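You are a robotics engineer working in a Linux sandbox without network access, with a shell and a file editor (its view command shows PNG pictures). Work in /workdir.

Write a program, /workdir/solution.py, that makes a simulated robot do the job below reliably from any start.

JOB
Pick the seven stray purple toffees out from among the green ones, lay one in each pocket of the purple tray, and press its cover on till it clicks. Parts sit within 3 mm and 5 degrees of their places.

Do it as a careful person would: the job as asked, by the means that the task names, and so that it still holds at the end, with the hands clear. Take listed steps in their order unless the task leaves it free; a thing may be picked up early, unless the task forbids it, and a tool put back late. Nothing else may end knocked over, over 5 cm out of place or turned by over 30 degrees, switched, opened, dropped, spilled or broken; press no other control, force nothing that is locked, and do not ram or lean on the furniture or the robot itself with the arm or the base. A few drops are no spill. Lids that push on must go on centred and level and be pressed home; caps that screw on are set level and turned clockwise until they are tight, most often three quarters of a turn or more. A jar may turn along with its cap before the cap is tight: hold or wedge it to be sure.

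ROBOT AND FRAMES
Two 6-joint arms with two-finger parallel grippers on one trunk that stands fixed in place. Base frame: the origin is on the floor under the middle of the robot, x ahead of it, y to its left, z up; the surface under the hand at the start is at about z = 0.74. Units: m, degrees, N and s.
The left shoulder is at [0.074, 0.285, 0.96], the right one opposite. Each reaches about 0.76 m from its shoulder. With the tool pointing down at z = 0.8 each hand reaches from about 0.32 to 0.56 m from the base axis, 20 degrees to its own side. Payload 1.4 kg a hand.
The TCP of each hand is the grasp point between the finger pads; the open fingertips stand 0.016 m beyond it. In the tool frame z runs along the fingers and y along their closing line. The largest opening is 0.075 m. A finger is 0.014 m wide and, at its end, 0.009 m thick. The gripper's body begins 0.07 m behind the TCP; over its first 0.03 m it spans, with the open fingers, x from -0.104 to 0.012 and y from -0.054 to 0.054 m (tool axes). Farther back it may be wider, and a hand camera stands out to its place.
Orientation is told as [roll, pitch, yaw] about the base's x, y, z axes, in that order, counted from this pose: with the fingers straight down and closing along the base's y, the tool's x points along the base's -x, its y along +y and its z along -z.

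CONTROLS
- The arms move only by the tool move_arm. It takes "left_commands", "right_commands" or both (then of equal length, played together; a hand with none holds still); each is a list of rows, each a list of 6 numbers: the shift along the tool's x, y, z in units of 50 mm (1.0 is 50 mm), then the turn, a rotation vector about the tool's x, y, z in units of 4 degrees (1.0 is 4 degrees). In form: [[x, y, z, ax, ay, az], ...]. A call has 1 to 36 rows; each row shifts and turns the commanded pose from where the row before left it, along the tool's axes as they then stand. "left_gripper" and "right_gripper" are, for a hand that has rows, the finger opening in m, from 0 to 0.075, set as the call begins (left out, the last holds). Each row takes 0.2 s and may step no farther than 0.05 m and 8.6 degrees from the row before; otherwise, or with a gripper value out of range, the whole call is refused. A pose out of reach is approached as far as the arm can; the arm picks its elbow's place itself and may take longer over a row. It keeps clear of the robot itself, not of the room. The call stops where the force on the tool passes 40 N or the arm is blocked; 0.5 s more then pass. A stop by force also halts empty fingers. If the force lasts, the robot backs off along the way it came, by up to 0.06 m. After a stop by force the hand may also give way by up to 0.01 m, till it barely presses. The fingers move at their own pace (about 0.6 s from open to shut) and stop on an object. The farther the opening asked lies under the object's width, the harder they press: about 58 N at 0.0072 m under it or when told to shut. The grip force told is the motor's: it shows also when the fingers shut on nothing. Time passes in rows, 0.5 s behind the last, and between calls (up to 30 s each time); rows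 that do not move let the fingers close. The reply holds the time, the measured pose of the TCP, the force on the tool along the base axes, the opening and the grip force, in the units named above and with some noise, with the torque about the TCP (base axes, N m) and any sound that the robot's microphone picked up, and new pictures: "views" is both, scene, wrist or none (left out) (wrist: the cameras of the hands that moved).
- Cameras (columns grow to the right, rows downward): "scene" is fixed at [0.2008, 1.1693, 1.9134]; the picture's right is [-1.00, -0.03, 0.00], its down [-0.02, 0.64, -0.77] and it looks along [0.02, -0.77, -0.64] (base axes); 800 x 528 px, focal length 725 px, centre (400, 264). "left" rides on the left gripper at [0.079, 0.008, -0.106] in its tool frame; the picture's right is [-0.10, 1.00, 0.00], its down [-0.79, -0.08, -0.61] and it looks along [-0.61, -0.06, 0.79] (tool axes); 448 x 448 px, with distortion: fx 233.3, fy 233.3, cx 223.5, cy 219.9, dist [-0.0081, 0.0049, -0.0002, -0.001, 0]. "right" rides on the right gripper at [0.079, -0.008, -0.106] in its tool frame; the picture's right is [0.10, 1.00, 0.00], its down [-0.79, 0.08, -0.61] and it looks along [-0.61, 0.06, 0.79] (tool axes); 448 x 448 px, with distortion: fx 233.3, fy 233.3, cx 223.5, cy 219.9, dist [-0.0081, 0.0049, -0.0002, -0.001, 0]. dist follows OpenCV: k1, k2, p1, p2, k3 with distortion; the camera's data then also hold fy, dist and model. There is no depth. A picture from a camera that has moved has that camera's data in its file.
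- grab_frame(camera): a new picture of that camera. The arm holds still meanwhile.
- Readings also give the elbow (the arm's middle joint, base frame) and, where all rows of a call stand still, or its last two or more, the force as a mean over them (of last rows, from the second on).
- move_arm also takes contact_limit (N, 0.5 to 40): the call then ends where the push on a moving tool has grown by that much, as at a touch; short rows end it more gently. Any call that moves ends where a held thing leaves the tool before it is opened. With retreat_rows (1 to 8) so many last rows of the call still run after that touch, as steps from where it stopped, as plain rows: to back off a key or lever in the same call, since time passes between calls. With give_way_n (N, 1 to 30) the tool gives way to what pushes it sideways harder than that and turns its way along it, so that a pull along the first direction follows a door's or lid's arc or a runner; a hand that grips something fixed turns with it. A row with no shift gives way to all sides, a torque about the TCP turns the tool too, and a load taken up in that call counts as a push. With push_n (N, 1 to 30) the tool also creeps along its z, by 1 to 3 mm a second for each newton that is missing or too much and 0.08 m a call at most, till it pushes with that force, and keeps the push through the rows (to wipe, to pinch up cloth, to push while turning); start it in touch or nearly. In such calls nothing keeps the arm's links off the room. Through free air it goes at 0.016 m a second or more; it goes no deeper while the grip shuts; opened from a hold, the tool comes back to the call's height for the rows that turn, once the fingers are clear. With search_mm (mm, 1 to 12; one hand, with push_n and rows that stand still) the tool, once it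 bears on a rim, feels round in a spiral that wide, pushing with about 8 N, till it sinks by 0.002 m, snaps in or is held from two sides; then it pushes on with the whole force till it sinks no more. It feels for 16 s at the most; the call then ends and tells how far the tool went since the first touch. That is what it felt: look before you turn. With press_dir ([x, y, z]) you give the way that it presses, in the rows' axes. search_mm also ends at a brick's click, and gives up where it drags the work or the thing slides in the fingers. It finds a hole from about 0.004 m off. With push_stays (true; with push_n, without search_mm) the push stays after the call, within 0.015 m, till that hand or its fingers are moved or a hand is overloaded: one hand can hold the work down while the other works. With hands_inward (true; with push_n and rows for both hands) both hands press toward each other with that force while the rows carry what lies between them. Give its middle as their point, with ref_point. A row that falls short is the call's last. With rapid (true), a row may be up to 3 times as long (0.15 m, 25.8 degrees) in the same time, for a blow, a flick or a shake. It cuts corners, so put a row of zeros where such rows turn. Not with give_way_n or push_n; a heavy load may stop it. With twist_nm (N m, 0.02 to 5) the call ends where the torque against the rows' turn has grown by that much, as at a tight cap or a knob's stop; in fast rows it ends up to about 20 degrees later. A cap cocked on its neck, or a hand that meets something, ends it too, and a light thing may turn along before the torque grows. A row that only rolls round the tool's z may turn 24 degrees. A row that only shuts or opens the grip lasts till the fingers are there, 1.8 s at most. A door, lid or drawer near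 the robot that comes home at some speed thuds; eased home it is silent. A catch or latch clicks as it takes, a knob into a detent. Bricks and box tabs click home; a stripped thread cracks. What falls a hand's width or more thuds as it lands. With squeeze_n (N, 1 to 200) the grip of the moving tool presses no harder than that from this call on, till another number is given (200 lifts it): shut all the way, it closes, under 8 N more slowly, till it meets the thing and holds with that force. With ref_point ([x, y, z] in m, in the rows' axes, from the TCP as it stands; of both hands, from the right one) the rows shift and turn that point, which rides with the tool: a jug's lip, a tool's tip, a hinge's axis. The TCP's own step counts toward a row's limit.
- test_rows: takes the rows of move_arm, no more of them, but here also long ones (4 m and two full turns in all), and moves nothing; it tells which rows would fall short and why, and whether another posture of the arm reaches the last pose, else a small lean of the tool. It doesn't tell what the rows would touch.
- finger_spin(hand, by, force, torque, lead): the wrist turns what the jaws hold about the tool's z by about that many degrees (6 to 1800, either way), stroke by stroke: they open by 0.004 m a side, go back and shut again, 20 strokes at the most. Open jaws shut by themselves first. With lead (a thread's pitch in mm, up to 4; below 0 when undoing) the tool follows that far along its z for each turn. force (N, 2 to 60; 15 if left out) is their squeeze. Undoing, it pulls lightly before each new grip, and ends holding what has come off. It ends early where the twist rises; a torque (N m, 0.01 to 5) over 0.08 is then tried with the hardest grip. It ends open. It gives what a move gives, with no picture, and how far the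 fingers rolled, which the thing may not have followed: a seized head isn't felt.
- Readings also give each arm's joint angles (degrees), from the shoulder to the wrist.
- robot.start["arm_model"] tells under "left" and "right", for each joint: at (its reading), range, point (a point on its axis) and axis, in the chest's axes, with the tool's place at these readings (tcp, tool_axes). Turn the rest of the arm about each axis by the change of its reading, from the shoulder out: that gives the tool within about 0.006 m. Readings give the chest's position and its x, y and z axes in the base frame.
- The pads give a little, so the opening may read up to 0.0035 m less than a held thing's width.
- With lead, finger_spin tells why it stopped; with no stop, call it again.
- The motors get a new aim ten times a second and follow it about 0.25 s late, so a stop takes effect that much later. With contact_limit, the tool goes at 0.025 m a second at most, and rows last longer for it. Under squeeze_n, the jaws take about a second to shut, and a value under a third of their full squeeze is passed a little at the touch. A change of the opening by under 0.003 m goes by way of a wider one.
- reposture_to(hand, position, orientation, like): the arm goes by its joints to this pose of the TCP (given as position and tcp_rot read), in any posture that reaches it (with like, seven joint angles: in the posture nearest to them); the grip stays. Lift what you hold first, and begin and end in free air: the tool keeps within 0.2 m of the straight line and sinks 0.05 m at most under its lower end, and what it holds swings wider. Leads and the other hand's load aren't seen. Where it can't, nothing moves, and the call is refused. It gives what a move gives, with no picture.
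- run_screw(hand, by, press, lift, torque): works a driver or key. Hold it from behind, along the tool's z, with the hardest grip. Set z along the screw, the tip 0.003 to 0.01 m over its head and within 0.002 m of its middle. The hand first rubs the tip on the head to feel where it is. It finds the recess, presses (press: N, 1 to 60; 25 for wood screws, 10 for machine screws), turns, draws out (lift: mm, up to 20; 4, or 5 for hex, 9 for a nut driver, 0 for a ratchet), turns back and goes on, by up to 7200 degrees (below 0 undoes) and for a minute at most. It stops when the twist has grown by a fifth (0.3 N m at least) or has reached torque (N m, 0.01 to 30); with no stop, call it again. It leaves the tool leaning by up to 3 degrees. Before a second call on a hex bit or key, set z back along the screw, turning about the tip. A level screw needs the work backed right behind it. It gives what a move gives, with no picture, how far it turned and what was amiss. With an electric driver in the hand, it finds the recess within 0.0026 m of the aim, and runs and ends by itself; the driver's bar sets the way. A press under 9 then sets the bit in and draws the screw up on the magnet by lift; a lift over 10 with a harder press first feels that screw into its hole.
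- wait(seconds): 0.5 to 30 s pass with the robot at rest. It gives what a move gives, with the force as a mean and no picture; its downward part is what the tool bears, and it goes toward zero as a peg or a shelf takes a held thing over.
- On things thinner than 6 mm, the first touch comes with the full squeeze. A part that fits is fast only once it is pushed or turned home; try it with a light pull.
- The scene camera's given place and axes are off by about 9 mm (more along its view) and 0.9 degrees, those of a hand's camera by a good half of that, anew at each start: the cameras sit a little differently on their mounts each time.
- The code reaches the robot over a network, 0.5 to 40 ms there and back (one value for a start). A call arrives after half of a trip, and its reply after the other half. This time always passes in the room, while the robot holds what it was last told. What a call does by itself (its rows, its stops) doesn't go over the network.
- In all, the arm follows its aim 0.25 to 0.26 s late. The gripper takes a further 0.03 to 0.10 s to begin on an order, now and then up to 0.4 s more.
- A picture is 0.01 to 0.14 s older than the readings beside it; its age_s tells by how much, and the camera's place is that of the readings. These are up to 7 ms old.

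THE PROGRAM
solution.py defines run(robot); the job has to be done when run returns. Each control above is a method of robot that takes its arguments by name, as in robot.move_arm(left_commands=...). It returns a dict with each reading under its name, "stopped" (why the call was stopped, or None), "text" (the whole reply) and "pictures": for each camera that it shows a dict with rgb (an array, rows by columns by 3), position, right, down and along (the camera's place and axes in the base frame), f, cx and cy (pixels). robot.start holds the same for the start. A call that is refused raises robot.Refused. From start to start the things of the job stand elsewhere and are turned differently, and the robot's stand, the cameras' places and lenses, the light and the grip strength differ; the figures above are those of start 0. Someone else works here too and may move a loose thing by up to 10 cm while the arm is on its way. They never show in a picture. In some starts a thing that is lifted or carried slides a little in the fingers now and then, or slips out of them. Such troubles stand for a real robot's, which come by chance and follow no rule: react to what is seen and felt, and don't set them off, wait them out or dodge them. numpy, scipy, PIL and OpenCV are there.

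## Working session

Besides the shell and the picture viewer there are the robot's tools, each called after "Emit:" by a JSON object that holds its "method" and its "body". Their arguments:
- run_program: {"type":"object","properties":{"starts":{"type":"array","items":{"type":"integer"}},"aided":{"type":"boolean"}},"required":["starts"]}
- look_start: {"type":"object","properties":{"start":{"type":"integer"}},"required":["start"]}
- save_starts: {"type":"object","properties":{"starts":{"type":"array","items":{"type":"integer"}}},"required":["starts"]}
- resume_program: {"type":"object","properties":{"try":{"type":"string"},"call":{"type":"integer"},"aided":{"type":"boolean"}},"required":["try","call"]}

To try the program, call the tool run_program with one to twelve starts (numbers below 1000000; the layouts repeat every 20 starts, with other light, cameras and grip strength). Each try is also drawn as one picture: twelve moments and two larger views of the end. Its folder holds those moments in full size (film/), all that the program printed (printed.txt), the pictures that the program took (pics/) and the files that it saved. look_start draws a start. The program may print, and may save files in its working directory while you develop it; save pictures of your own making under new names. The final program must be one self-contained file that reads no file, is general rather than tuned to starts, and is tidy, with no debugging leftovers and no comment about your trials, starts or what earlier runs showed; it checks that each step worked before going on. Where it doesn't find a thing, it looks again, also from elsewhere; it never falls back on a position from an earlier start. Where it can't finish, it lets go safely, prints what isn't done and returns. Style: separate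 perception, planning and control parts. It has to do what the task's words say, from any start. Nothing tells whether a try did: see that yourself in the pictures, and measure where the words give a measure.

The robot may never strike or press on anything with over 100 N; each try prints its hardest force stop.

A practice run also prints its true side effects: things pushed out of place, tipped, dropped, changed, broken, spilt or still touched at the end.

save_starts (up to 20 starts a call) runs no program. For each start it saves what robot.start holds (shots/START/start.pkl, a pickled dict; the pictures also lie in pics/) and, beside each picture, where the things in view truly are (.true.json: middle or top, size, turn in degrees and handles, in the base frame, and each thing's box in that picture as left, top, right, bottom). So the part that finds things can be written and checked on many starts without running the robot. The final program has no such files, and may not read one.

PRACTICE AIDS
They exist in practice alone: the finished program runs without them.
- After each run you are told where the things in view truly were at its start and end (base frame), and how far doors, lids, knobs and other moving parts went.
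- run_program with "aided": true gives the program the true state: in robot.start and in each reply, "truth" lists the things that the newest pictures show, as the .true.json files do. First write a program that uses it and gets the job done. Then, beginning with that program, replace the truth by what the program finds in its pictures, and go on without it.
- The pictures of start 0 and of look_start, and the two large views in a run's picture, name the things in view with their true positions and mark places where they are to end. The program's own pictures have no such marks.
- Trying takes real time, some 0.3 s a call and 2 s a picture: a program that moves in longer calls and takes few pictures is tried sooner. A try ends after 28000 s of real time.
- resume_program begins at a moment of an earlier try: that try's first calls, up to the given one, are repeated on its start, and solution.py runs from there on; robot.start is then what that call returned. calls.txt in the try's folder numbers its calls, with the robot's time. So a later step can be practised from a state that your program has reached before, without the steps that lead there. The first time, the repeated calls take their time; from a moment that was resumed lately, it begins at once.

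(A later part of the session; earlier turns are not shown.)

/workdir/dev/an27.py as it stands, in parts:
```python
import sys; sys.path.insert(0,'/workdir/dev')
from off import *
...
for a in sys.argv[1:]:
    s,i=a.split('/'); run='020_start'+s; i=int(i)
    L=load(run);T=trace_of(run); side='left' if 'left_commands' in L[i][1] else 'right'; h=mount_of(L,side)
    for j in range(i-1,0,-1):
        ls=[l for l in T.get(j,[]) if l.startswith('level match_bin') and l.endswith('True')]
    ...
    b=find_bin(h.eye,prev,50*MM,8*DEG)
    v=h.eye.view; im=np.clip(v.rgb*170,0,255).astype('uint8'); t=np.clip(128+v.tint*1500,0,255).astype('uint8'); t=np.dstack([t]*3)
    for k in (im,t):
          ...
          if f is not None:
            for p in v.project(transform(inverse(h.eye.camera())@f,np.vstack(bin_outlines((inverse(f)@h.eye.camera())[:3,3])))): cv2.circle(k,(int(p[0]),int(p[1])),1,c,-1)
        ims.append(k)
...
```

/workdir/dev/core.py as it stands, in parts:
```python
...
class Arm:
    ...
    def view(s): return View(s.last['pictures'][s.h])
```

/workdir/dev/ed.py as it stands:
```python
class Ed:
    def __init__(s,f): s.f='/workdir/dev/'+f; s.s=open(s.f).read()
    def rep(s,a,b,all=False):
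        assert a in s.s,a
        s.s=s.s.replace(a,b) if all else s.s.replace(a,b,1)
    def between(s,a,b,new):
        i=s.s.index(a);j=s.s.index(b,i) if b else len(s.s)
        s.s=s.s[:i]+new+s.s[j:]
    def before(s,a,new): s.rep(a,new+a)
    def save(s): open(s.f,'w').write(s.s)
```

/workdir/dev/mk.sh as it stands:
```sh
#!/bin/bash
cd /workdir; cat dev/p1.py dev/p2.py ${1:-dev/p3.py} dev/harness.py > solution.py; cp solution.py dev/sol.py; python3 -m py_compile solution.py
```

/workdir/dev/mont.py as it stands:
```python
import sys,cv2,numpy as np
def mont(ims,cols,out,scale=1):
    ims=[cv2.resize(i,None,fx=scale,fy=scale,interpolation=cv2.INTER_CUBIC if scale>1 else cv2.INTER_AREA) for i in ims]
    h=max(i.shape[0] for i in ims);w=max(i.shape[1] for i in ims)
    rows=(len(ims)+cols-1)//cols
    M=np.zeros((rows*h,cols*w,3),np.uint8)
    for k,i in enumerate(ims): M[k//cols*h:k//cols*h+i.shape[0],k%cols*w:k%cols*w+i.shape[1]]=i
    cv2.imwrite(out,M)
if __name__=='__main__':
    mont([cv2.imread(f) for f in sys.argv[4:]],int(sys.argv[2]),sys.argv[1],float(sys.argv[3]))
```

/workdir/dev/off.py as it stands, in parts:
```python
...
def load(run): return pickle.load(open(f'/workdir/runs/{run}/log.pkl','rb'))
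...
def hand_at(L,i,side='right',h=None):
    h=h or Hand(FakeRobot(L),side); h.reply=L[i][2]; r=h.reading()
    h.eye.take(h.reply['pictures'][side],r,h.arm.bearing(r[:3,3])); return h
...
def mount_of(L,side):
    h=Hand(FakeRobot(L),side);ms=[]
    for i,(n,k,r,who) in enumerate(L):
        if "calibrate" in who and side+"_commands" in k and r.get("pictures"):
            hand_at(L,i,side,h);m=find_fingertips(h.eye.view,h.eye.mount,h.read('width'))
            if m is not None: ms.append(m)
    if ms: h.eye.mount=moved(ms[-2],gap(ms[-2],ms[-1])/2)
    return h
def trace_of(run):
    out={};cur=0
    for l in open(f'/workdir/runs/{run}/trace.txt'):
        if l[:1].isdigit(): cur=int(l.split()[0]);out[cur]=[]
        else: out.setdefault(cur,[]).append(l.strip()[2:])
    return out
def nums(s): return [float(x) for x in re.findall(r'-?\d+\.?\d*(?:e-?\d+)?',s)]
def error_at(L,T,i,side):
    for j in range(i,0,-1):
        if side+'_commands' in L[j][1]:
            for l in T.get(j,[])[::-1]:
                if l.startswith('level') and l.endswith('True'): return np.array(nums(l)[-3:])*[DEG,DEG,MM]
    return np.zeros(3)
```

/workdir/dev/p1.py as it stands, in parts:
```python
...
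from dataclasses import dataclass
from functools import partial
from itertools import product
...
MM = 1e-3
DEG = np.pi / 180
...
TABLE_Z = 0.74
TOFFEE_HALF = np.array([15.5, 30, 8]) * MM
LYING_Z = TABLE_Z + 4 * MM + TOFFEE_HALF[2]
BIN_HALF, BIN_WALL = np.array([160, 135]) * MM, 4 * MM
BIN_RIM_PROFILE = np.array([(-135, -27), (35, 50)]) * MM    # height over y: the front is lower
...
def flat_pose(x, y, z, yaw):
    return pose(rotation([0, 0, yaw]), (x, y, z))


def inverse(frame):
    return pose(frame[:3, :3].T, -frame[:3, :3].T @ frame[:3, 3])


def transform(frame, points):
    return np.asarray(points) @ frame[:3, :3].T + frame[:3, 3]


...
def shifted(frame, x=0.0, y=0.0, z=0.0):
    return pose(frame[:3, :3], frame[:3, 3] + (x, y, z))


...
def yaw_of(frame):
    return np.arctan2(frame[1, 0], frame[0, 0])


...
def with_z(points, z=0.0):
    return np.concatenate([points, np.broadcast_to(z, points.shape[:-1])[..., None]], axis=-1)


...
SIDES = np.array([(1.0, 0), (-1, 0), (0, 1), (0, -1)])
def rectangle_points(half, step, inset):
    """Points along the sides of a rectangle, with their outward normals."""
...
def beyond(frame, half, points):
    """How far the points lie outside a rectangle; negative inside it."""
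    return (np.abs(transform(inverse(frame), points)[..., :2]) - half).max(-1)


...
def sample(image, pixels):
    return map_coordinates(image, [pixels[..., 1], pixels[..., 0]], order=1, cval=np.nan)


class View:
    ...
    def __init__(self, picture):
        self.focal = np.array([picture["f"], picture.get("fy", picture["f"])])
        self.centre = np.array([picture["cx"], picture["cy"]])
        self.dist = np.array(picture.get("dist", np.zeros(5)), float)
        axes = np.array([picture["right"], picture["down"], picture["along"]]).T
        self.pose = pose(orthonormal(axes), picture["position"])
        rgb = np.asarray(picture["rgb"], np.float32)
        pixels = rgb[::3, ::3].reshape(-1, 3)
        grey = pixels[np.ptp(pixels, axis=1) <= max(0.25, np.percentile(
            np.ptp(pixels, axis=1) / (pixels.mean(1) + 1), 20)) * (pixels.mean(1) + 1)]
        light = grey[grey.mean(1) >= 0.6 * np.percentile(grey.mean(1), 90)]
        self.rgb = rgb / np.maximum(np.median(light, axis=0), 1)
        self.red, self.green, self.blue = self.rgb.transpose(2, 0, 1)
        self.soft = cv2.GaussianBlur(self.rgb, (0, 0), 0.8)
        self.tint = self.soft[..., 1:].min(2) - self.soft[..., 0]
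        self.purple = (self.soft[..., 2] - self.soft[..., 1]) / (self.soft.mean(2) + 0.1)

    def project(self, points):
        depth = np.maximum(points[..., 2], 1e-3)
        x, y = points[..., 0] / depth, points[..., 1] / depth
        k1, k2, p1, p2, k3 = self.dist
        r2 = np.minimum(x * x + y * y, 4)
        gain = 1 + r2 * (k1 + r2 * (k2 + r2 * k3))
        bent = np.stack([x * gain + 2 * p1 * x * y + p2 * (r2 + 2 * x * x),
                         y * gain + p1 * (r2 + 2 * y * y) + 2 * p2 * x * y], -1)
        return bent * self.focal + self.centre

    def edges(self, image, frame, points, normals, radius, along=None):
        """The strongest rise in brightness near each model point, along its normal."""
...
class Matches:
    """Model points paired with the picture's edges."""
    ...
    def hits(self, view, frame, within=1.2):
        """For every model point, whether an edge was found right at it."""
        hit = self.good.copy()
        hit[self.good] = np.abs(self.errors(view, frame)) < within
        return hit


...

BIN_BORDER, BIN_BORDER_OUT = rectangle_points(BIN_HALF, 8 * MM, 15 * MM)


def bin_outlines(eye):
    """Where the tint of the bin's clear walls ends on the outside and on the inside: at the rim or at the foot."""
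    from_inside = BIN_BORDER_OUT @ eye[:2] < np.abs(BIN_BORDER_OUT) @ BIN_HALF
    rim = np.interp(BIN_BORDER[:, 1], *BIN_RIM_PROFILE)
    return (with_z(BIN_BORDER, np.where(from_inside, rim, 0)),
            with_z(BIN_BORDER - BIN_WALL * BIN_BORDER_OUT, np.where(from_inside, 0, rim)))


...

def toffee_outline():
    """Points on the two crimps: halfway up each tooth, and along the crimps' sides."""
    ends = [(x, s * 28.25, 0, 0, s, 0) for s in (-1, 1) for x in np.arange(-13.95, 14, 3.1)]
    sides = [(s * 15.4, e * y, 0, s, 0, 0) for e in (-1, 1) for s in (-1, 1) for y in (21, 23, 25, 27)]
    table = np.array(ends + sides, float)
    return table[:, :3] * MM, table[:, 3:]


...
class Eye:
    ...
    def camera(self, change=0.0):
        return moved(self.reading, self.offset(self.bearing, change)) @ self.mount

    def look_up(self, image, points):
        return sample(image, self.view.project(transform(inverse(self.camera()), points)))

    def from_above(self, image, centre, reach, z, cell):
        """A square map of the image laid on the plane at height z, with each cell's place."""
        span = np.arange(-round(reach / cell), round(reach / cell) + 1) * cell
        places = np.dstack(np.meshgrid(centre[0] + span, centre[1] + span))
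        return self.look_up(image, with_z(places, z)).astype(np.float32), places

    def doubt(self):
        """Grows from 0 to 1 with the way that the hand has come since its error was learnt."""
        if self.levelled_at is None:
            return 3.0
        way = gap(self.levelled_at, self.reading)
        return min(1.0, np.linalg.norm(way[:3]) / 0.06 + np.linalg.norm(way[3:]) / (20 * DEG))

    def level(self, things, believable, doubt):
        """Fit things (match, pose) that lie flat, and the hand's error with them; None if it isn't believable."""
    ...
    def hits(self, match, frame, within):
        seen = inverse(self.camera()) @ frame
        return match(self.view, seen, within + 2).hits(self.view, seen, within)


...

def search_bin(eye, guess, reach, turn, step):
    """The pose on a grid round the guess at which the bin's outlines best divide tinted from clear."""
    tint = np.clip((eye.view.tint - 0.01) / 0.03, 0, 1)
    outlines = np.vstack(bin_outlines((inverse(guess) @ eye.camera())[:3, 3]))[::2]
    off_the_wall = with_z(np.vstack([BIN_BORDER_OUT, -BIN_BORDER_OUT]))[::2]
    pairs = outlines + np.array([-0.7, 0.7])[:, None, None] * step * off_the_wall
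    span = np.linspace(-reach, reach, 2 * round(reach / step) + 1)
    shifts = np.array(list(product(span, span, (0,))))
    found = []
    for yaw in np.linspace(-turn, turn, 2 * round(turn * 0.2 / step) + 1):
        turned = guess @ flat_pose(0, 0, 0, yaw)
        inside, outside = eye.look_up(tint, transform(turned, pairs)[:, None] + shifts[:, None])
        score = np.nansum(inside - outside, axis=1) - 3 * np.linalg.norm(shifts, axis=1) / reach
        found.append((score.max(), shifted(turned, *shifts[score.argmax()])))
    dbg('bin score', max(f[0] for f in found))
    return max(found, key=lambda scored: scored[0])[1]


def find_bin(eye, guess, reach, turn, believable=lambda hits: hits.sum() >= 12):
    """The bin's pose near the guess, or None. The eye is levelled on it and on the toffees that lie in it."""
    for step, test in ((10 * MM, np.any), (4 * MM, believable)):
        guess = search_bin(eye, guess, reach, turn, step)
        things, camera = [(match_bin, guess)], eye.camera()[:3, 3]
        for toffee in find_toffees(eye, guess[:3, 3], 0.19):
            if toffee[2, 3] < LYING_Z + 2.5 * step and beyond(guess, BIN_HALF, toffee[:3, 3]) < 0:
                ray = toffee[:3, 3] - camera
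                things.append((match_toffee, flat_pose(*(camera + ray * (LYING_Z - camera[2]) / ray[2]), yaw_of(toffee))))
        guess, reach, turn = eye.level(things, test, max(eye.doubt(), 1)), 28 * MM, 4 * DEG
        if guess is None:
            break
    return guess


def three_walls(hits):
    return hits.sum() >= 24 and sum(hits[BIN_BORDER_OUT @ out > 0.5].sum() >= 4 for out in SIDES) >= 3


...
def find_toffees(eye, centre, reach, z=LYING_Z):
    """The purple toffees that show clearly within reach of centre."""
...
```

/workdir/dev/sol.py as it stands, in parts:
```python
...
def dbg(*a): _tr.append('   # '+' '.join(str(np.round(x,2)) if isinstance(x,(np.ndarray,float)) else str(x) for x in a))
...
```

View /workdir/tmp/a.png

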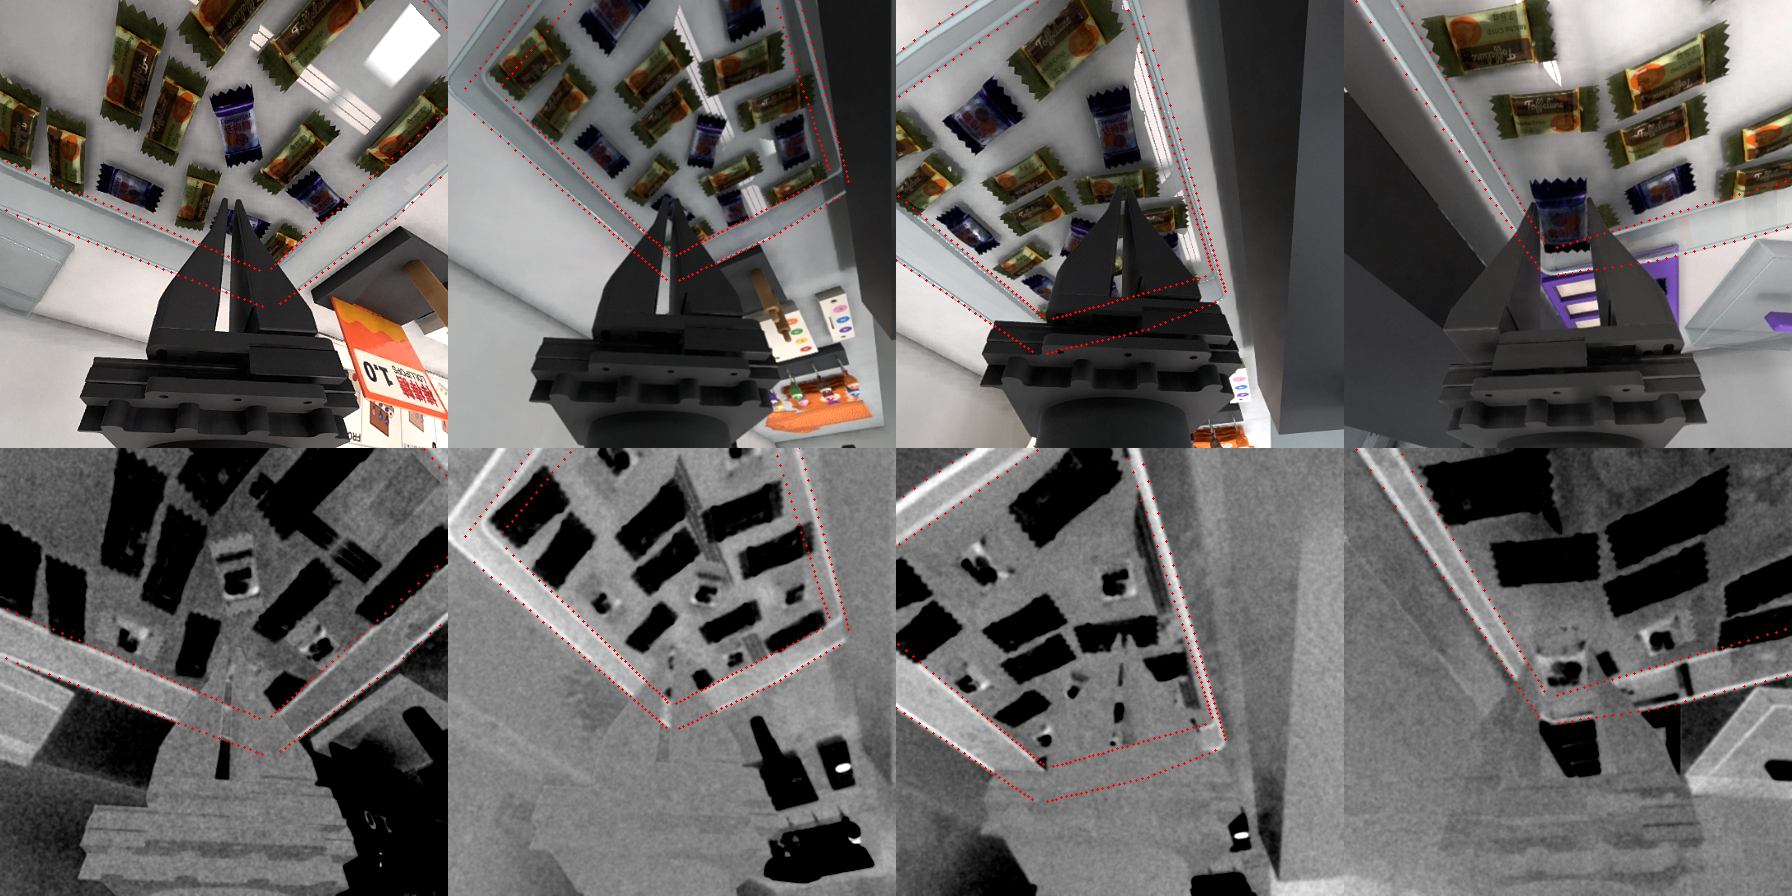

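```bash
cd /workdir; python3 - <<'E'
import sys; sys.path.insert(0,'/workdir/dev')
from ed import Ed
e=Ed('p1.py')
e.between("def bin_outlines(eye):","def toffee_outline",'''OFF_THE_WALL = with_z(np.vstack([BIN_BORDER_OUT, -BIN_BORDER_OUT]))


def bin_outlines(eye):
    """Where the tint of the bin's clear walls ends on the outside, then on the inside: at the rim or at the foot."""
    from_inside = BIN_BORDER_OUT @ eye[:2] < np.abs(BIN_BORDER_OUT) @ BIN_HALF
    rim = np.interp(BIN_BORDER[:, 1], *BIN_RIM_PROFILE)
    return np.vstack([with_z(BIN_BORDER, np.where(from_inside, rim, 0)),
                      with_z(BIN_BORDER - BIN_WALL * BIN_BORDER_OUT, np.where(from_inside, LYING_Z - TABLE_Z - TOFFEE_HALF[2], rim))])


def match_bin(view, frame, radius):
    points = bin_outlines(inverse(frame)[:3, 3])
    pixels, normals, rise = view.edges(-view.wall, frame, points, OFF_THE_WALL, radius)
    inside, outside = sample(view.wall, pixels - 2.5 * normals), sample(view.wall, pixels + 2.5 * normals)
    return Matches((points, pixels, normals, (rise > 0.15) & (inside - outside > 0.25) & (outside < 0.4)))


''')
e.rep("BIN_BORDER_OUT = rectangle_points(BIN_HALF, 8 * MM, 15 * MM)\n\n\n","BIN_BORDER_OUT = rectangle_points(BIN_HALF, 8 * MM, 15 * MM)\n")
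e.rep("        self.tint = self.soft[..., 1:].min(2) - self.soft[..., 0]\n","        self.wall = np.clip((self.soft[..., 1:].min(2) - self.soft[..., 0] - 0.01) / 0.04, 0, 1)    # the bin's bluish tint\n")
e.between("    tint = np.clip((eye.view.tint","    span = np.linspace(-reach",'''    outlines = bin_outlines((inverse(guess) @ eye.camera())[:3, 3])
    pairs = (outlines + np.array([-0.7, 0.7])[:, None, None] * step * OFF_THE_WALL)[:, ::2]
''')
e.rep("eye.look_up(tint, ","eye.look_up(eye.view.wall, ")
e.rep("    return hits.sum() >= 24 and sum(hits[BIN_BORDER_OUT @ out > 0.5].sum() >= 4 for out in SIDES) >= 3","    hits = hits.reshape(2, -1).sum(0)\n    return hits.sum() >= 36 and sum(hits[BIN_BORDER_OUT @ out > 0.5].sum() >= 6 for out in SIDES) >= 3")
e.rep("believable=lambda hits: hits.sum() >= 12","believable=lambda hits: hits.sum() >= 18")
e.save()
E
dev/mk.sh; cd dev; sed -i 's/np.vstack(bin_outlines((inverse(f)@h.eye.camera())\[:3,3\]))/bin_outlines((inverse(f)@h.eye.camera())[:3,3])/; s/128+v.tint\*1500/v.wall*255/' an27.py; python3 an27.py 7/214 13/41 17/195 0/285
```

```text
7/214 persist>move_on>fill_pocket>plan>examine>look_at>swing 180 [5.0, 331.47, -214.07, 740.0, -92.92, 39.0, 136.0, 1.24, 0.32, -3.72]
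   bin score 9.633290672302246
   level match_bin 4 [ 321.73 -209.9   740.  ] -93.17780039113755 62 272 [ 1.14  0.98 -1.59] True
   bin score 28.558998107910156
   level match_bin 4 [ 321.74 -209.92  740.  ] -93.15007476365939 62 272 [ 1.14  0.95 -1.64] True
13/41 persist>draw_bin_out>look_into_bin>look_at>swing 34 [7.0, 296.63, 44.91, 740.0, -85.21, 66.0, 136.0, -3.72, -1.88, -0.34]
   bin score 46.70610046386719
   level match_bin 5 [288.1   47.37 740.  ] -85.31701506055512 114 272 [-2.35 -1.86 -6.17] True
   bin score 49.10099411010742
   level match_bin 5 [287.38  47.47 740.  ] -85.33209857316069 115 272 [-2.19 -1.74 -6.26] True
17/195 persist>move_on>fill_pocket>plan>examine>look_at>swing 149 [4.0, 324.23, 45.62, 740.0, -92.96, 24.0, 136.0, -2.06, -2.58, -7.37]
   bin score 10.370803518920049
   level match_bin 4 [318.22  69.77 740.  ] -92.01729232987704 51 272 [-3.33 -1.98 -8.77] True
   bin score 20.2391300201416
   level match_bin 4 [318.46  69.23 740.  ] -92.13480177722239 50 272 [-3.64 -1.83 -9.26] True
0/285 persist>move_on><genexpr>>fill_pocket>plan>examine>look_at>swing 248 [3.0, 330.34, 49.28, 740.0, -75.42, 44.0, 136.0, -2.62, -1.66, -3.69]
   bin score 19.846997900633916
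   level match_bin 2 [342.57  50.52 740.  ] -75.25193278664713 83 272 [-1.85 -0.73 -2.34] True
   bin score 36.438087463378906
   level match_bin 2 [341.44  50.62 740.  ] -75.45819082085158 84 272 [-1.62 -0.63 -2.01] True
```

View /workdir/tmp/a.png

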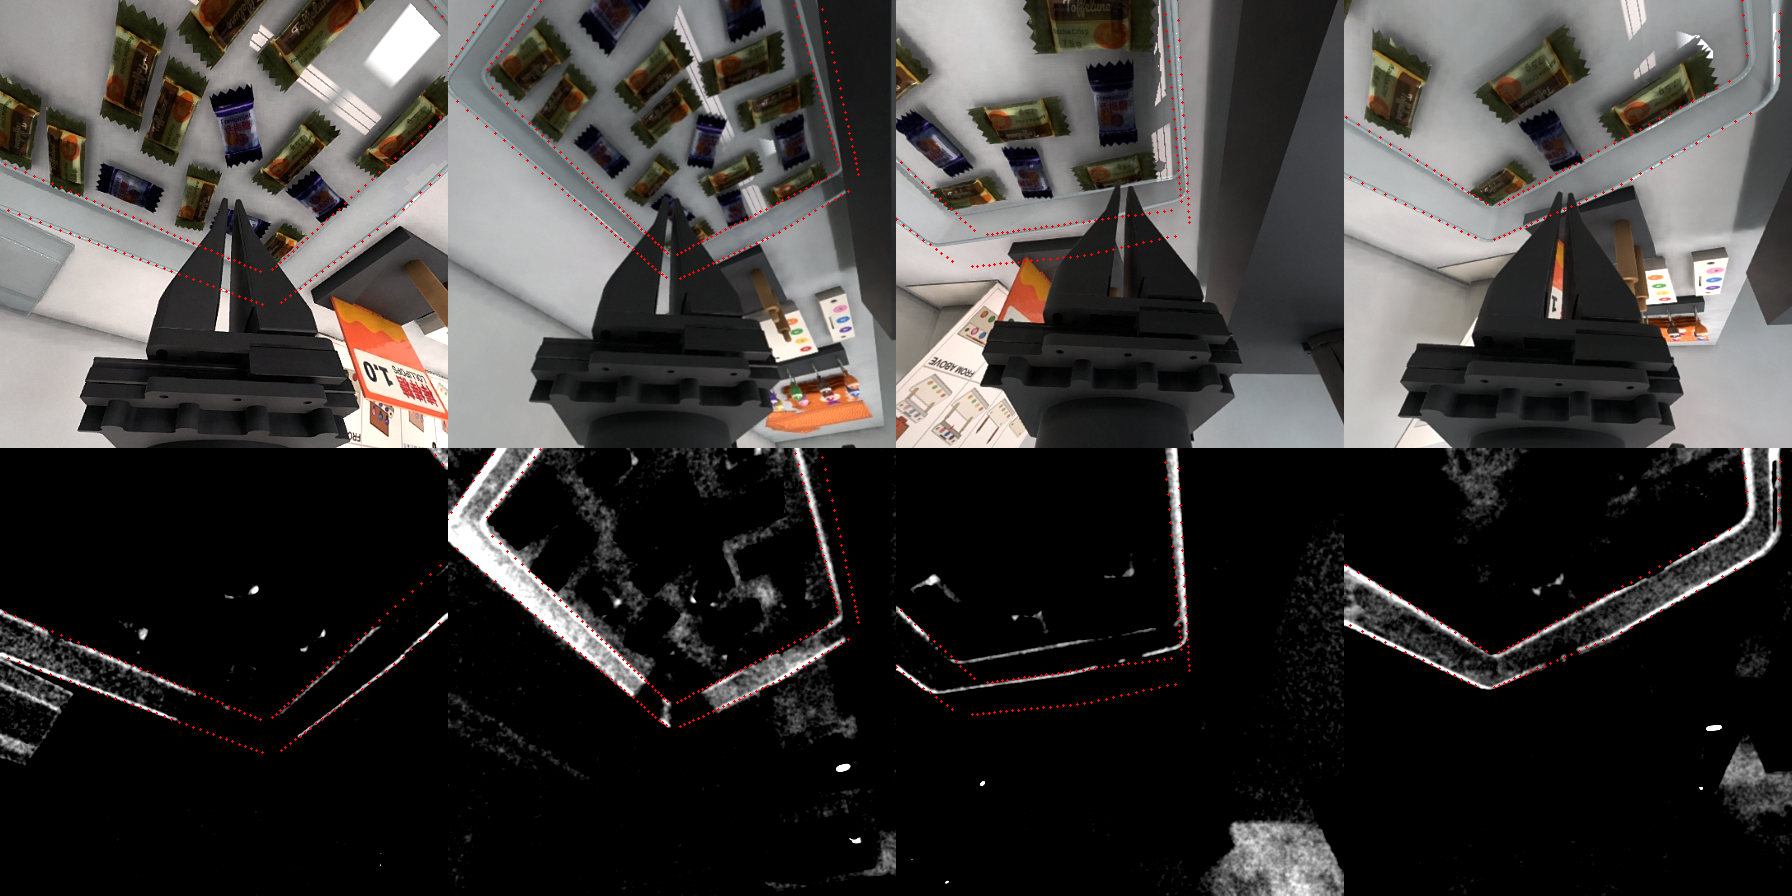

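```bash
cd /workdir; python3 - <<'E'
import sys; sys.path.insert(0,'/workdir/dev')
from ed import Ed
e=Ed('p1.py')
e.rep("        self.wall = np.clip((self.soft[..., 1:].min(2) - self.soft[..., 0] - 0.01) / 0.04, 0, 1)    # the bin's bluish tint\n","")
e.before("    def project(self, points):",'''    @cached_property
    def wall(self):
        """From 0 to 1: how much bluer than their surroundings the pixels are, as the bin's clear walls make them."""
        tint = self.soft[..., 1:].min(2) - self.soft[..., 0]
        plain = ((tint > -0.1) & (self.soft[..., 1] > 0.45)).astype(np.float32)
        around = cv2.GaussianBlur(tint * plain, (0, 0), 30) / (cv2.GaussianBlur(plain, (0, 0), 30) + 1e-3)
        return np.clip((tint - around * np.minimum(self.soft[..., 1] / 0.7, 1) - 0.004) / 0.035, 0, 1) * (self.soft[..., 1] > 0.3)

''')
e.rep("from functools import partial","from functools import cached_property, partial")
e.save()
E
dev/mk.sh; cd dev; python3 an27.py 7/214 13/41 17/195 3/156
```

```text
7/214 persist>move_on>fill_pocket>plan>examine>look_at>swing 180 [5.0, 331.47, -214.07, 740.0, -92.92, 39.0, 136.0, 1.24, 0.32, -3.72]
   bin score 20.377293014526366
   level match_bin 4 [ 321.18 -209.24  740.  ] -93.68036632266731 77 272 [ 1.33  0.88 -2.61] True
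   bin score 41.672767639160156
   level match_bin 4 [ 321.25 -209.06  740.  ] -93.63532707909003 76 272 [ 1.35  0.8  -2.6 ] True
13/41 persist>draw_bin_out>look_into_bin>look_at>swing 34 [7.0, 296.63, 44.91, 740.0, -85.21, 66.0, 136.0, -3.72, -1.88, -0.34]
   bin score 29.530355834960936
   level match_bin 5 [300.58  57.59 740.  ] -85.01757298326685 101 272 [-3.86 -2.63  4.61] True
   bin score 39.08842468261719
   level match_bin 4 [302.54  57.49 740.  ] -84.95248923994039 102 272 [-4.28 -2.93  4.68] True
17/195 persist>move_on>fill_pocket>plan>examine>look_at>swing 149 [4.0, 324.23, 45.62, 740.0, -92.96, 24.0, 136.0, -2.06, -2.58, -7.37]
   bin score 21.816642447142705
   level match_bin 4 [315.38  23.92 740.  ] -92.12086654815324 86 272 [-2.74 -1.74 -8.15] True
   bin score 40.88739776611328
   level match_bin 4 [315.49  23.52 740.  ] -92.09794518341972 85 272 [-2.87 -1.57 -8.28] True
3/156 persist>move_on>fill_pocket>plan>examine>look_at>swing 153 [3.0, 341.76, -41.16, 740.0, -89.33, 37.0, 136.0, -3.32, -4.49, -2.51]
   bin score 15.811260223388672
   level match_bin 3 [340.31 -33.79 740.  ] -89.91418884059614 79 272 [-2.49 -5.02 -1.35] True
   bin score 35.824161529541016
   level match_bin 3 [339.95 -33.39 740.  ] -90.00566596884865 80 272 [-2.32 -5.04 -1.42] True
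```

View /workdir/tmp/a.png

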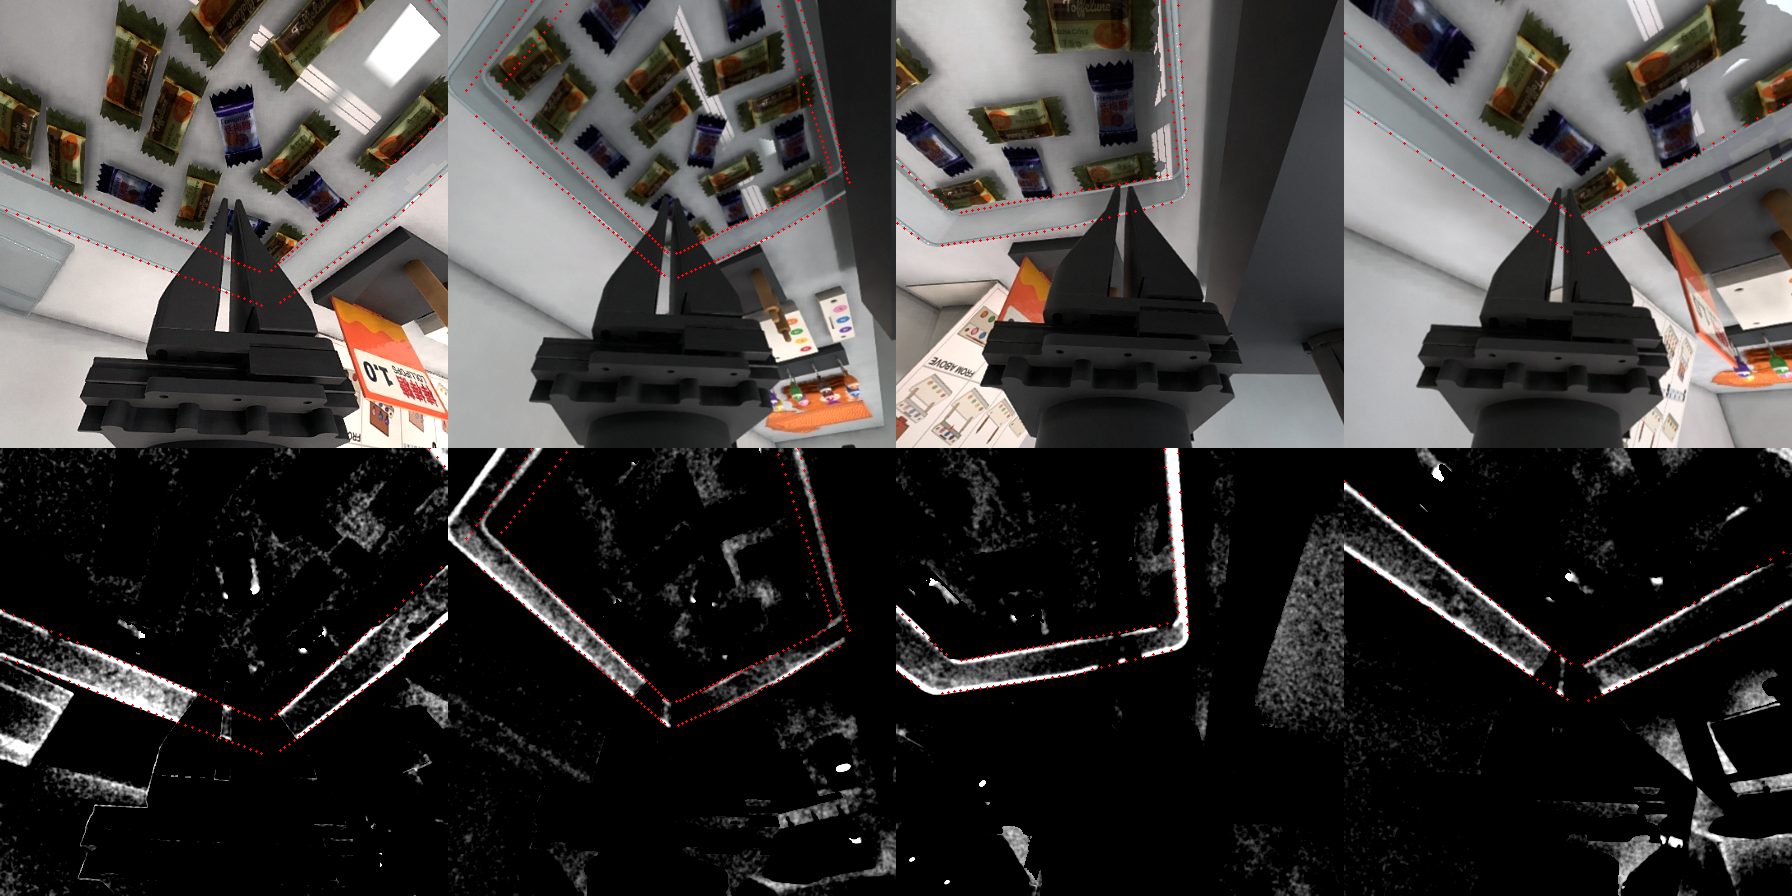

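```bash
cd /workdir/dev; cat > an28.py <<'E'
import sys; sys.path.insert(0,'/workdir/dev')
from off import *
from multiprocessing import Pool
def job(run):
    L=load(run);T=trace_of(run);h=mount_of(L,'right');out=[]
    for i in sorted(T):
        ls=[l for l in T[i] if l.startswith('level match_bin')]
        if ls and 'locate_bin' in L[i][3] and len(out)<2:
            n=nums(ls[-1]); hand_at(L,i,'right',h); h.eye.error=error_at(L,T,i-1,'right'); h.eye.levelled_at=shifted(h.eye.reading,.1); e0=h.eye.error/[DEG,DEG,MM]
            log=[]; sol.dbg=lambda *a:log.append(a) if a[0]=='level' else None
            b=find_bin(h.eye,flat_pose(n[1]*MM+.04,n[2]*MM-.05,.74,-90*DEG),.15,40*DEG,three_walls)
            out.append(f"{run} {i} old {n[1:3]} {n[4:6]} {n[-3:]} before {e0} new {log[-1][3][:2]} {log[-1][4]:.1f} {log[-1][5:]}")
    return out
if __name__=='__main__':
    for out in Pool(2).imap(job,sys.argv[1:]): print('\n'.join(out))
E
python3 an28.py 020_start{0,3,7,8,13,17} 018_start6 015_start6; time python3 an26.py 020_start{0,3,7,8,13,17}
```

```text
020_start0 37 old [302.52, 44.55] [-75.82, 65.0] [-2.77, -2.5, -5.69] before [-3.25 -2.35 -5.98] new [301.98  43.8 ] -75.8 (np.int64(162), 272, array([-2.9 , -2.12, -3.96]), np.True_)
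020_start3 35 old [345.4, -41.85] [-90.03, 91.0] [-2.2, -4.51, -3.11] before [ -0.95  -5.22 -10.53] new [347.35 -40.2 ] -90.1 (np.int64(198), 272, array([-2.36, -5.54, -4.85]), np.True_)
020_start3 549 old [347.91, -36.61] [-90.03, 95.0] [-2.16, -4.98, -3.89] before [-1.16 -5.26 -8.67] new [347.86 -36.63] -90.0 (np.int64(190), 272, array([-2.22, -5.03, -3.32]), np.True_)
020_start7 14 old [328.74, -210.99] [-92.97, 63.0] [1.01, 0.72, -2.62] before [ 1.28  1.17 -2.89] new [ 330.53 -210.15] -93.1 (np.int64(140), 272, array([ 1.11,  0.  , -2.25]), np.True_)
020_start7 94 old [328.12, -215.46] [-92.78, 103.0] [1.08, 0.79, -2.58] before [ 2.45  0.23 -2.43] new [ 328.39 -215.71] -92.8 (np.int64(204), 272, array([ 0.98,  0.6 , -1.76]), np.True_)
020_start8 34 old [390.04, 19.3] [-90.14, 105.0] [-0.05, -1.45, -4.02] before [ 0.09 -2.34 -5.9 ] new [392.39  20.11] -90.2 (np.int64(186), 272, array([-0.39, -2.18, -5.6 ]), np.True_)
020_start8 600 old [392.67, 20.22] [-90.46, 102.0] [-0.13, -1.73, -4.58] before [-0.   -2.43 -5.24] new [393.47  20.61] -90.4 (np.int64(168), 272, array([-0.23, -2.02, -3.92]), np.True_)
020_start13 34 old [296.63, 44.91] [-85.21, 66.0] [-3.72, -1.88, -0.34] before [-1.18 -1.69 -5.8 ] new [288.03  47.24] -85.2 (np.int64(139), 272, array([-2.3 , -2.17, -4.94]), np.True_)
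020_start13 605 old [319.51, 51.33] [-85.95, 90.0] [-1.57, -1.0, -6.05] before [-1.   -1.81 -4.47] new [320.51  51.81] -86.1 (np.int64(181), 272, array([-1.64, -1.3 , -5.18]), np.True_)
020_start17 45 old [299.86, 29.12] [-91.94, 60.0] [-2.58, -1.44, -5.57] before [-1.69 -2.   -3.87] new [299.9   30.39] -92.0 (np.int64(176), 272, array([-2.48, -1.9 , -5.71]), np.True_)
020_start17 240 old [328.43, 29.58] [-92.24, 93.0] [-2.18, -1.5, -5.49] before [-0.7  -2.39 -5.51] new [330.52  30.25] -92.3 (np.int64(189), 272, array([-2.4 , -2.15, -5.39]), np.True_)
018_start6 12 old [382.96, 67.79] [-98.81, 90.0] [0.42, 4.12, -1.29] before [-0.3   2.84  1.36] new [390.79  66.43] -98.6 (np.int64(166), 272, array([ -2.18,   2.65, -10.35]), np.True_)
018_start6 183 old [385.99, 66.17] [-98.72, 85.0] [-0.17, 3.69, -4.66] before [-0.34  2.96 -0.04] new [387.63  66.05] -98.7 (np.int64(164), 272, array([-0.55,  3.33, -4.24]), np.True_)
015_start6 7 old [381.66, 67.37] [-98.75, 92.0] [0.69, 4.0, -0.6] before [-0.44  2.95 -0.11] new [382.4   67.49] -98.9 (np.int64(162), 272, array([0.58, 4.16, 1.27]), np.True_)
015_start6 79 old [385.51, 65.85] [-98.97, 83.0] [-0.07, 3.68, -3.98] before [-0.33  3.11  0.19] new [389.43  65.5 ] -99.0 (np.int64(157), 272, array([-0.97,  2.92, -4.18]), np.True_)
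020_start0 72r [-1,0]>[0,0] | 106r [-1,-1]>[-1,0] | 109r [0,0]>[0,-1] | 145r [-1,0]>[-1,0] | 175r [1,1]>[0,1] | 216r [0,-3]>[-3,1] | 219r [-1,-1]>[-1,1] | 248r [-1,-1]>[-1,1] | 285r [0,-3]>[-1,-2]
020_start3 39r [0,0]>[0,0] | 76r [-1,0]>[0,0] | 78r [0,0]>[0,1] | 118r [-1,0]>[0,0] | 151r [2,1]>[0,1] | 153r [-1,0]>[-1,0] | 156r [-40,-1]>[0,0] | 158r [-1,-1]>[-1,-1] | 179r [0,2]>[0,2] | 181r [0,-1]>[-1,1] | 197r [2,-1]>[0,0] | 203l [0,2]>[2,1] | 209r [0,2]>[0,2] | 212r [1,-1]>[-1,-1] | 229r [-1,0]>[-1,0] | 235l [0,3]>[2,2] | 241r [-4,1]>[-4,1] | 243r [1,0]>[-1,1] | 260r [-39,0]>[-1,2] | 266l [0,2]>[3,1] | 274r [5,-11]>[5,-11] | 278r [-37,0]>[0,2] | 297r [-3,-10]>[-4,-8] | 303l [1,-10]>[3,-11] | 310r [-4,11]>[-4,11] | 313r [-3,-9]>[-4,-8]
020_start7 23r [0,0]>[0,0] | 94r [0,0]>[0,0] | 97r [0,0]>[0,-1] | 145r [0,0]>[0,0] | 180r [0,0]>[1,2] | 214r [-41,1]>[0,0] | 252r [0,0]>[-1,2] | 287r [0,0]>[0,1] | 320r [1,0]>[-1,1]
020_start8 38r [0,0]>[0,1] | 73r [0,1]>[0,0] | 75r [0,0]>[0,-1] | 119r [-1,0]>[0,1] | 162r [0,1]>[0,0] | 165r [-1,0]>[0,2] | 167r [-1,0]>[0,1] | 183l [-1,-3]>[-1,0] | 211l None>None | 225r [-1,1]>[-1,0] | 266r [-1,-1]>[0,1] | 318r [-1,0]>[0,2] | 325l [-10,-5]>[-1,0] | 328l [1,-3]>[1,1] | 358l None>None | 380r [96,-79]>[96,-79] | 421l [-1,1]>[0,0] | 423l [0,-1]>[0,0] | 442l [-7,-5]>[-6,-5] | 444l [-5,-7]>[-5,-5] | 461l [-2,-12]>[-2,-10] | 481l [-4,0]>[-4,0] | 484l [-2,-2]>[-2,0] | 504l [-6,-11]>[-5,-11] | 507l [-4,-13]>[-5,-11] | 527l [-4,-10]>[-5,-9]
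020_start13 41r [-1,0]>[6,-11] | 57r [0,0]>[-10,0] | 92r [-1,-2]>[-1,0] | 94r [0,-1]>[0,-1] | 128r [0,0]>[0,0] | 130r [1,0]>[-1,0] | 164r [0,-1]>[-1,1] | 167r [1,0]>[-1,1] | 169r [-1,-2]>[-1,0] | 186l [1,1]>[1,0] | 210l None>None | 224r [0,0]>[0,-1] | 266l [-1,0]>[0,0] | 268l [1,0]>[2,0] | 289l None>None | 305r [3,7]>[4,7] | 307r [3,7]>[3,8] | 337r [0,0]>[-1,1] | 344l [0,0]>[0,0] | 350r [-3,1]>[-3,0] | 352r [0,0]>[-1,1] | 368r [1,-1]>[-2,1] | 375l [0,0]>[1,0] | 381r [-4,6]>[-4,6] | 383r [1,-1]>[-1,1] | 404r [-7,4]>[-7,1]
020_start17 52r [0,0]>[0,1] | 68r [10,0]>[30,0] | 103r [-1,-1]>[0,-1] | 105r [0,0]>[-1,-1] | 149r [2,0]>[0,1] | 195r [-1,0]>[-1,0] | 197r [-5,0]>[0,3] | 199r [0,1]>[0,2] | 201r [1,0]>[1,-1] | 214l [0,1]>[1,2] | 240r [0,0]>[0,-1] | 265r [0,0]>[0,-1] | 290r [0,0]>[0,0] | 311r [0,0]>[1,0] | 331r [0,0]>[0,-1] | 343l [-2,1]>[1,0] | 354r [0,0]>[0,-1] | 357r [0,1]>[0,1] | 364l [-1,1]>[0,0] | 366l [1,0]>[0,0] | 393l [-4,2]>[-2,-1] | 407r [-3,0]>[-4,1] | 467r [-4,1]>[-4,1]
real	2m40.236s
user	5m2.709s
sys	0m5.030s
```

```bash
cd /workdir/dev; sed -i "s/s,i=a.split('\/'); run='020_start'+s; i=int(i)/s,i=a.split('\/'); run=s if '_' in s else '020_start'+s; i=int(i)/; s/for j in range(i-1,0,-1):/for j in list(range(i-1,0,-1))+[i]:/" an27.py; python3 an27.py 17/68 13/57 018_start6/12
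```

```text
17/68 persist>move_on>fill_pocket>plan>examine>look_at>swing 52 [7.0, 297.7, 33.3, 740.0, -92.37, 52.0, 136.0, -2.29, -1.77, -6.17]
   bin score 35.49085929819817
   level match_bin 4 [326.55  56.24 740.  ] -92.35524447083812 95 272 [-1.99 -1.89 -6.33] True
   bin score 50.04558563232422
   level match_bin 4 [326.49  56.27 740.  ] -92.35274900727838 95 272 [-1.94 -1.9  -6.22] True
13/57 persist>move_on>fill_pocket>plan>examine>look_at>swing 41 [5.0, 286.81, 48.49, 740.0, -85.73, 48.0, 136.0, -1.94, -1.76, -6.22]
   bin score 26.672698974609375
   level match_bin 5 [322.5    2.17 740.  ] -86.17531795705507 93 272 [-1.99 -1.15 -7.67] True
   bin score 45.23701531546457
   level match_bin 5 [322.53   1.88 740.  ] -86.16356309450005 94 272 [-2.01 -1.13 -7.72] True
018_start6/12 survey>locate_bin>look_at>swing 12 [4.0, 382.96, 67.79, 740.0, -98.81, 90.0, 136.0, 0.42, 4.12, -1.29]
   bin score 50.342882537841795
   level match_bin 4 [390.11  66.77 740.  ] -98.56422889641416 166 272 [-1.89  2.77 -9.13] True
   bin score 73.26666259765625
   level match_bin 4 [390.8   66.43 740.  ] -98.56735798152401 166 272 [ -2.18   2.65 -10.35] True
```

View /workdir/tmp/a.png

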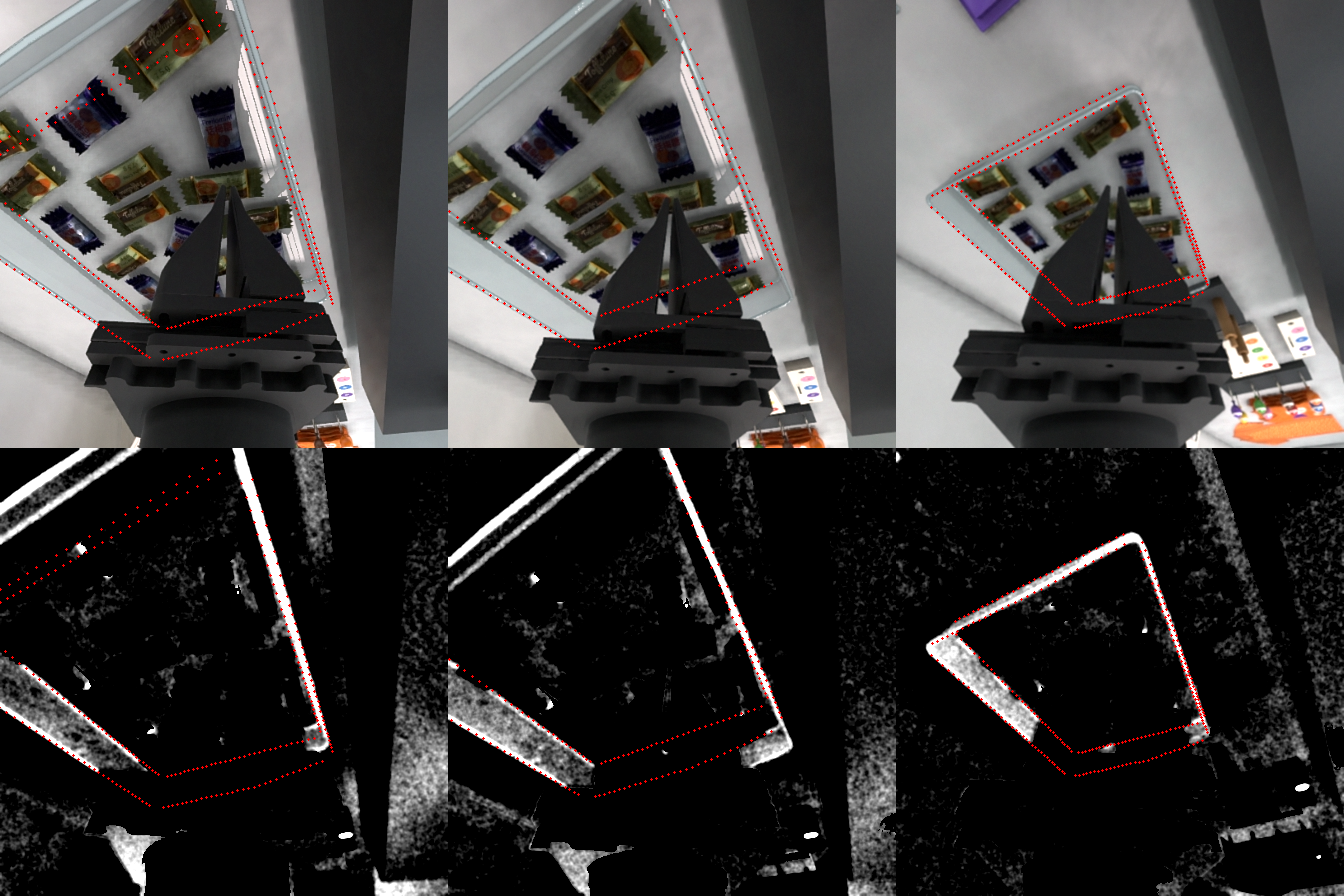

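```bash
cd /workdir; python3 - <<'E'
import sys; sys.path.insert(0,'/workdir/dev')
from ed import Ed
e=Ed('p1.py')
e.between("def search_bin(","def three_walls",'''def search_bin(eye, guess, reach, turn, step, expected):
    """The pose on a grid round the guess at which the bin's outlines best divide tinted from clear."""
    outlines = bin_outlines((inverse(guess) @ eye.camera())[:3, 3])
    pairs = (outlines + np.array([-0.6, 0.6])[:, None, None] * step * OFF_THE_WALL)[:, ::2]
    span = np.linspace(-reach, reach, 2 * round(reach / step) + 1)
    shifts = np.array(list(product(span, span, (0,))))
    surprise = np.minimum(np.linalg.norm(guess[:3, 3] + shifts - expected[:3, 3], axis=1) / (15 * MM), 4)
    found = []
    for yaw in np.linspace(-turn, turn, 2 * round(turn * 0.2 / step) + 1):
        turned = guess @ flat_pose(0, 0, 0, yaw)
        inside, outside = eye.look_up(eye.view.wall, transform(turned, pairs)[:, None] + shifts[:, None])
        score = np.nansum(inside - outside, axis=1) - surprise
        found.append((score.max(), shifted(turned, *shifts[score.argmax()])))
    dbg('bin score', max(f[0] for f in found))
    return max(found, key=lambda scored: scored[0])[1]


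def find_bin(eye, expected, reach, turn, believable=lambda hits: hits.sum() >= 18):
    """The bin's pose near the expected one, or None. The eye is levelled on it and on the toffees that lie in it."""
    guess = expected
    for step, test in ((10 * MM, np.any), (4 * MM, believable)):
        guess = search_bin(eye, guess, reach, turn, step, expected)
        things, camera = [(match_bin, guess)], eye.camera()[:3, 3]
        for toffee in find_toffees(eye, guess[:3, 3], 0.19):
            if toffee[2, 3] < LYING_Z + 2.5 * step and beyond(guess, BIN_HALF, toffee[:3, 3]) < 0:
                things.append((match_toffee, eye.seen_at_height(toffee, LYING_Z)))
        guess, reach, turn = eye.level(things, test, max(eye.doubt(), 1)), 56 * MM, 2.4 * DEG
        if guess is None:
            break
    return guess


''')
e.rep("        things, camera = [(match_bin, guess)], eye.camera()[:3, 3]\n","        things = [(match_bin, guess)]\n")
e.before("    def from_above(self",'''    def seen_at_height(self, frame, z):
        """The flat pose at height z that lies on the same line of sight."""
        camera = self.camera()[:3, 3]
        ray = frame[:3, 3] - camera
        return flat_pose(*(camera + ray * (z - camera[2]) / ray[2]), yaw_of(frame))

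''')
e.save()
E
dev/mk.sh; cd dev; python3 an27.py 17/68 13/57 13/41 0/285 7/214 17/393 | grep -v score
```

```text
17/68 persist>move_on>fill_pocket>plan>examine>look_at>swing 52 [7.0, 297.7, 33.3, 740.0, -92.37, 52.0, 136.0, -2.29, -1.77, -6.17]
   level match_bin 3 [327.29  73.46 740.  ] -92.36139582016216 87 272 [-2.04 -1.91 -6.64] True
   level match_bin 4 [326.51  56.26 740.  ] -92.35361629241653 95 272 [-1.96 -1.9  -6.27] True
13/57 persist>move_on>fill_pocket>plan>examine>look_at>swing 41 [5.0, 286.81, 48.49, 740.0, -85.73, 48.0, 136.0, -1.94, -1.76, -6.22]
   level match_bin 5 [322.53   2.02 740.  ] -86.15515713870019 93 272 [-1.98 -1.16 -7.75] True
   level match_bin 5 [318.87  53.25 740.  ] -86.14298251018901 141 272 [-1.63 -1.3  -7.26] True
13/41 persist>draw_bin_out>look_into_bin>look_at>swing 34 [7.0, 296.63, 44.91, 740.0, -85.21, 66.0, 136.0, -3.72, -1.88, -0.34]
   level match_bin 5 [287.38  47.45 740.  ] -85.40368179900109 122 272 [-2.22 -1.77 -5.54] True
   level match_bin 5 [286.62  47.72 740.  ] -85.44546417330895 121 272 [-2.04 -1.69 -5.67] True
0/285 persist>move_on><genexpr>>fill_pocket>plan>examine>look_at>swing 248 [3.0, 330.34, 49.28, 740.0, -75.42, 44.0, 136.0, -2.62, -1.66, -3.69]
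   level match_bin 2 [340.38  49.82 740.  ] -75.65646506050244 77 272 [-1.48 -0.36 -2.43] True
   level match_bin 2 [338.21  49.89 740.  ] -76.05118056609646 75 272 [-1.07 -0.11 -1.83] True
7/214 persist>move_on>fill_pocket>plan>examine>look_at>swing 180 [5.0, 331.47, -214.07, 740.0, -92.92, 39.0, 136.0, 1.24, 0.32, -3.72]
   level match_bin 4 [ 321.18 -209.24  740.  ] -93.68036632266731 77 272 [ 1.33  0.88 -2.61] True
   level match_bin 4 [ 321.25 -209.06  740.  ] -93.63532707909003 76 272 [ 1.35  0.8  -2.6 ] True
17/393 persist>move_on><genexpr>>bring_nearer>swing 366 [4.0, 320.29, 33.14, 740.0, -86.42, 76.0, 136.0, -1.02, 1.74, -2.78]
   level match_bin 3 [319.17  29.32 740.  ] -86.88158400086688 72 272 [-1.07  0.56 -7.92] True
   level match_bin 2 [320.75  30.55 740.  ] -87.02624563750926 74 272 [-0.93  0.15 -9.97] True
```

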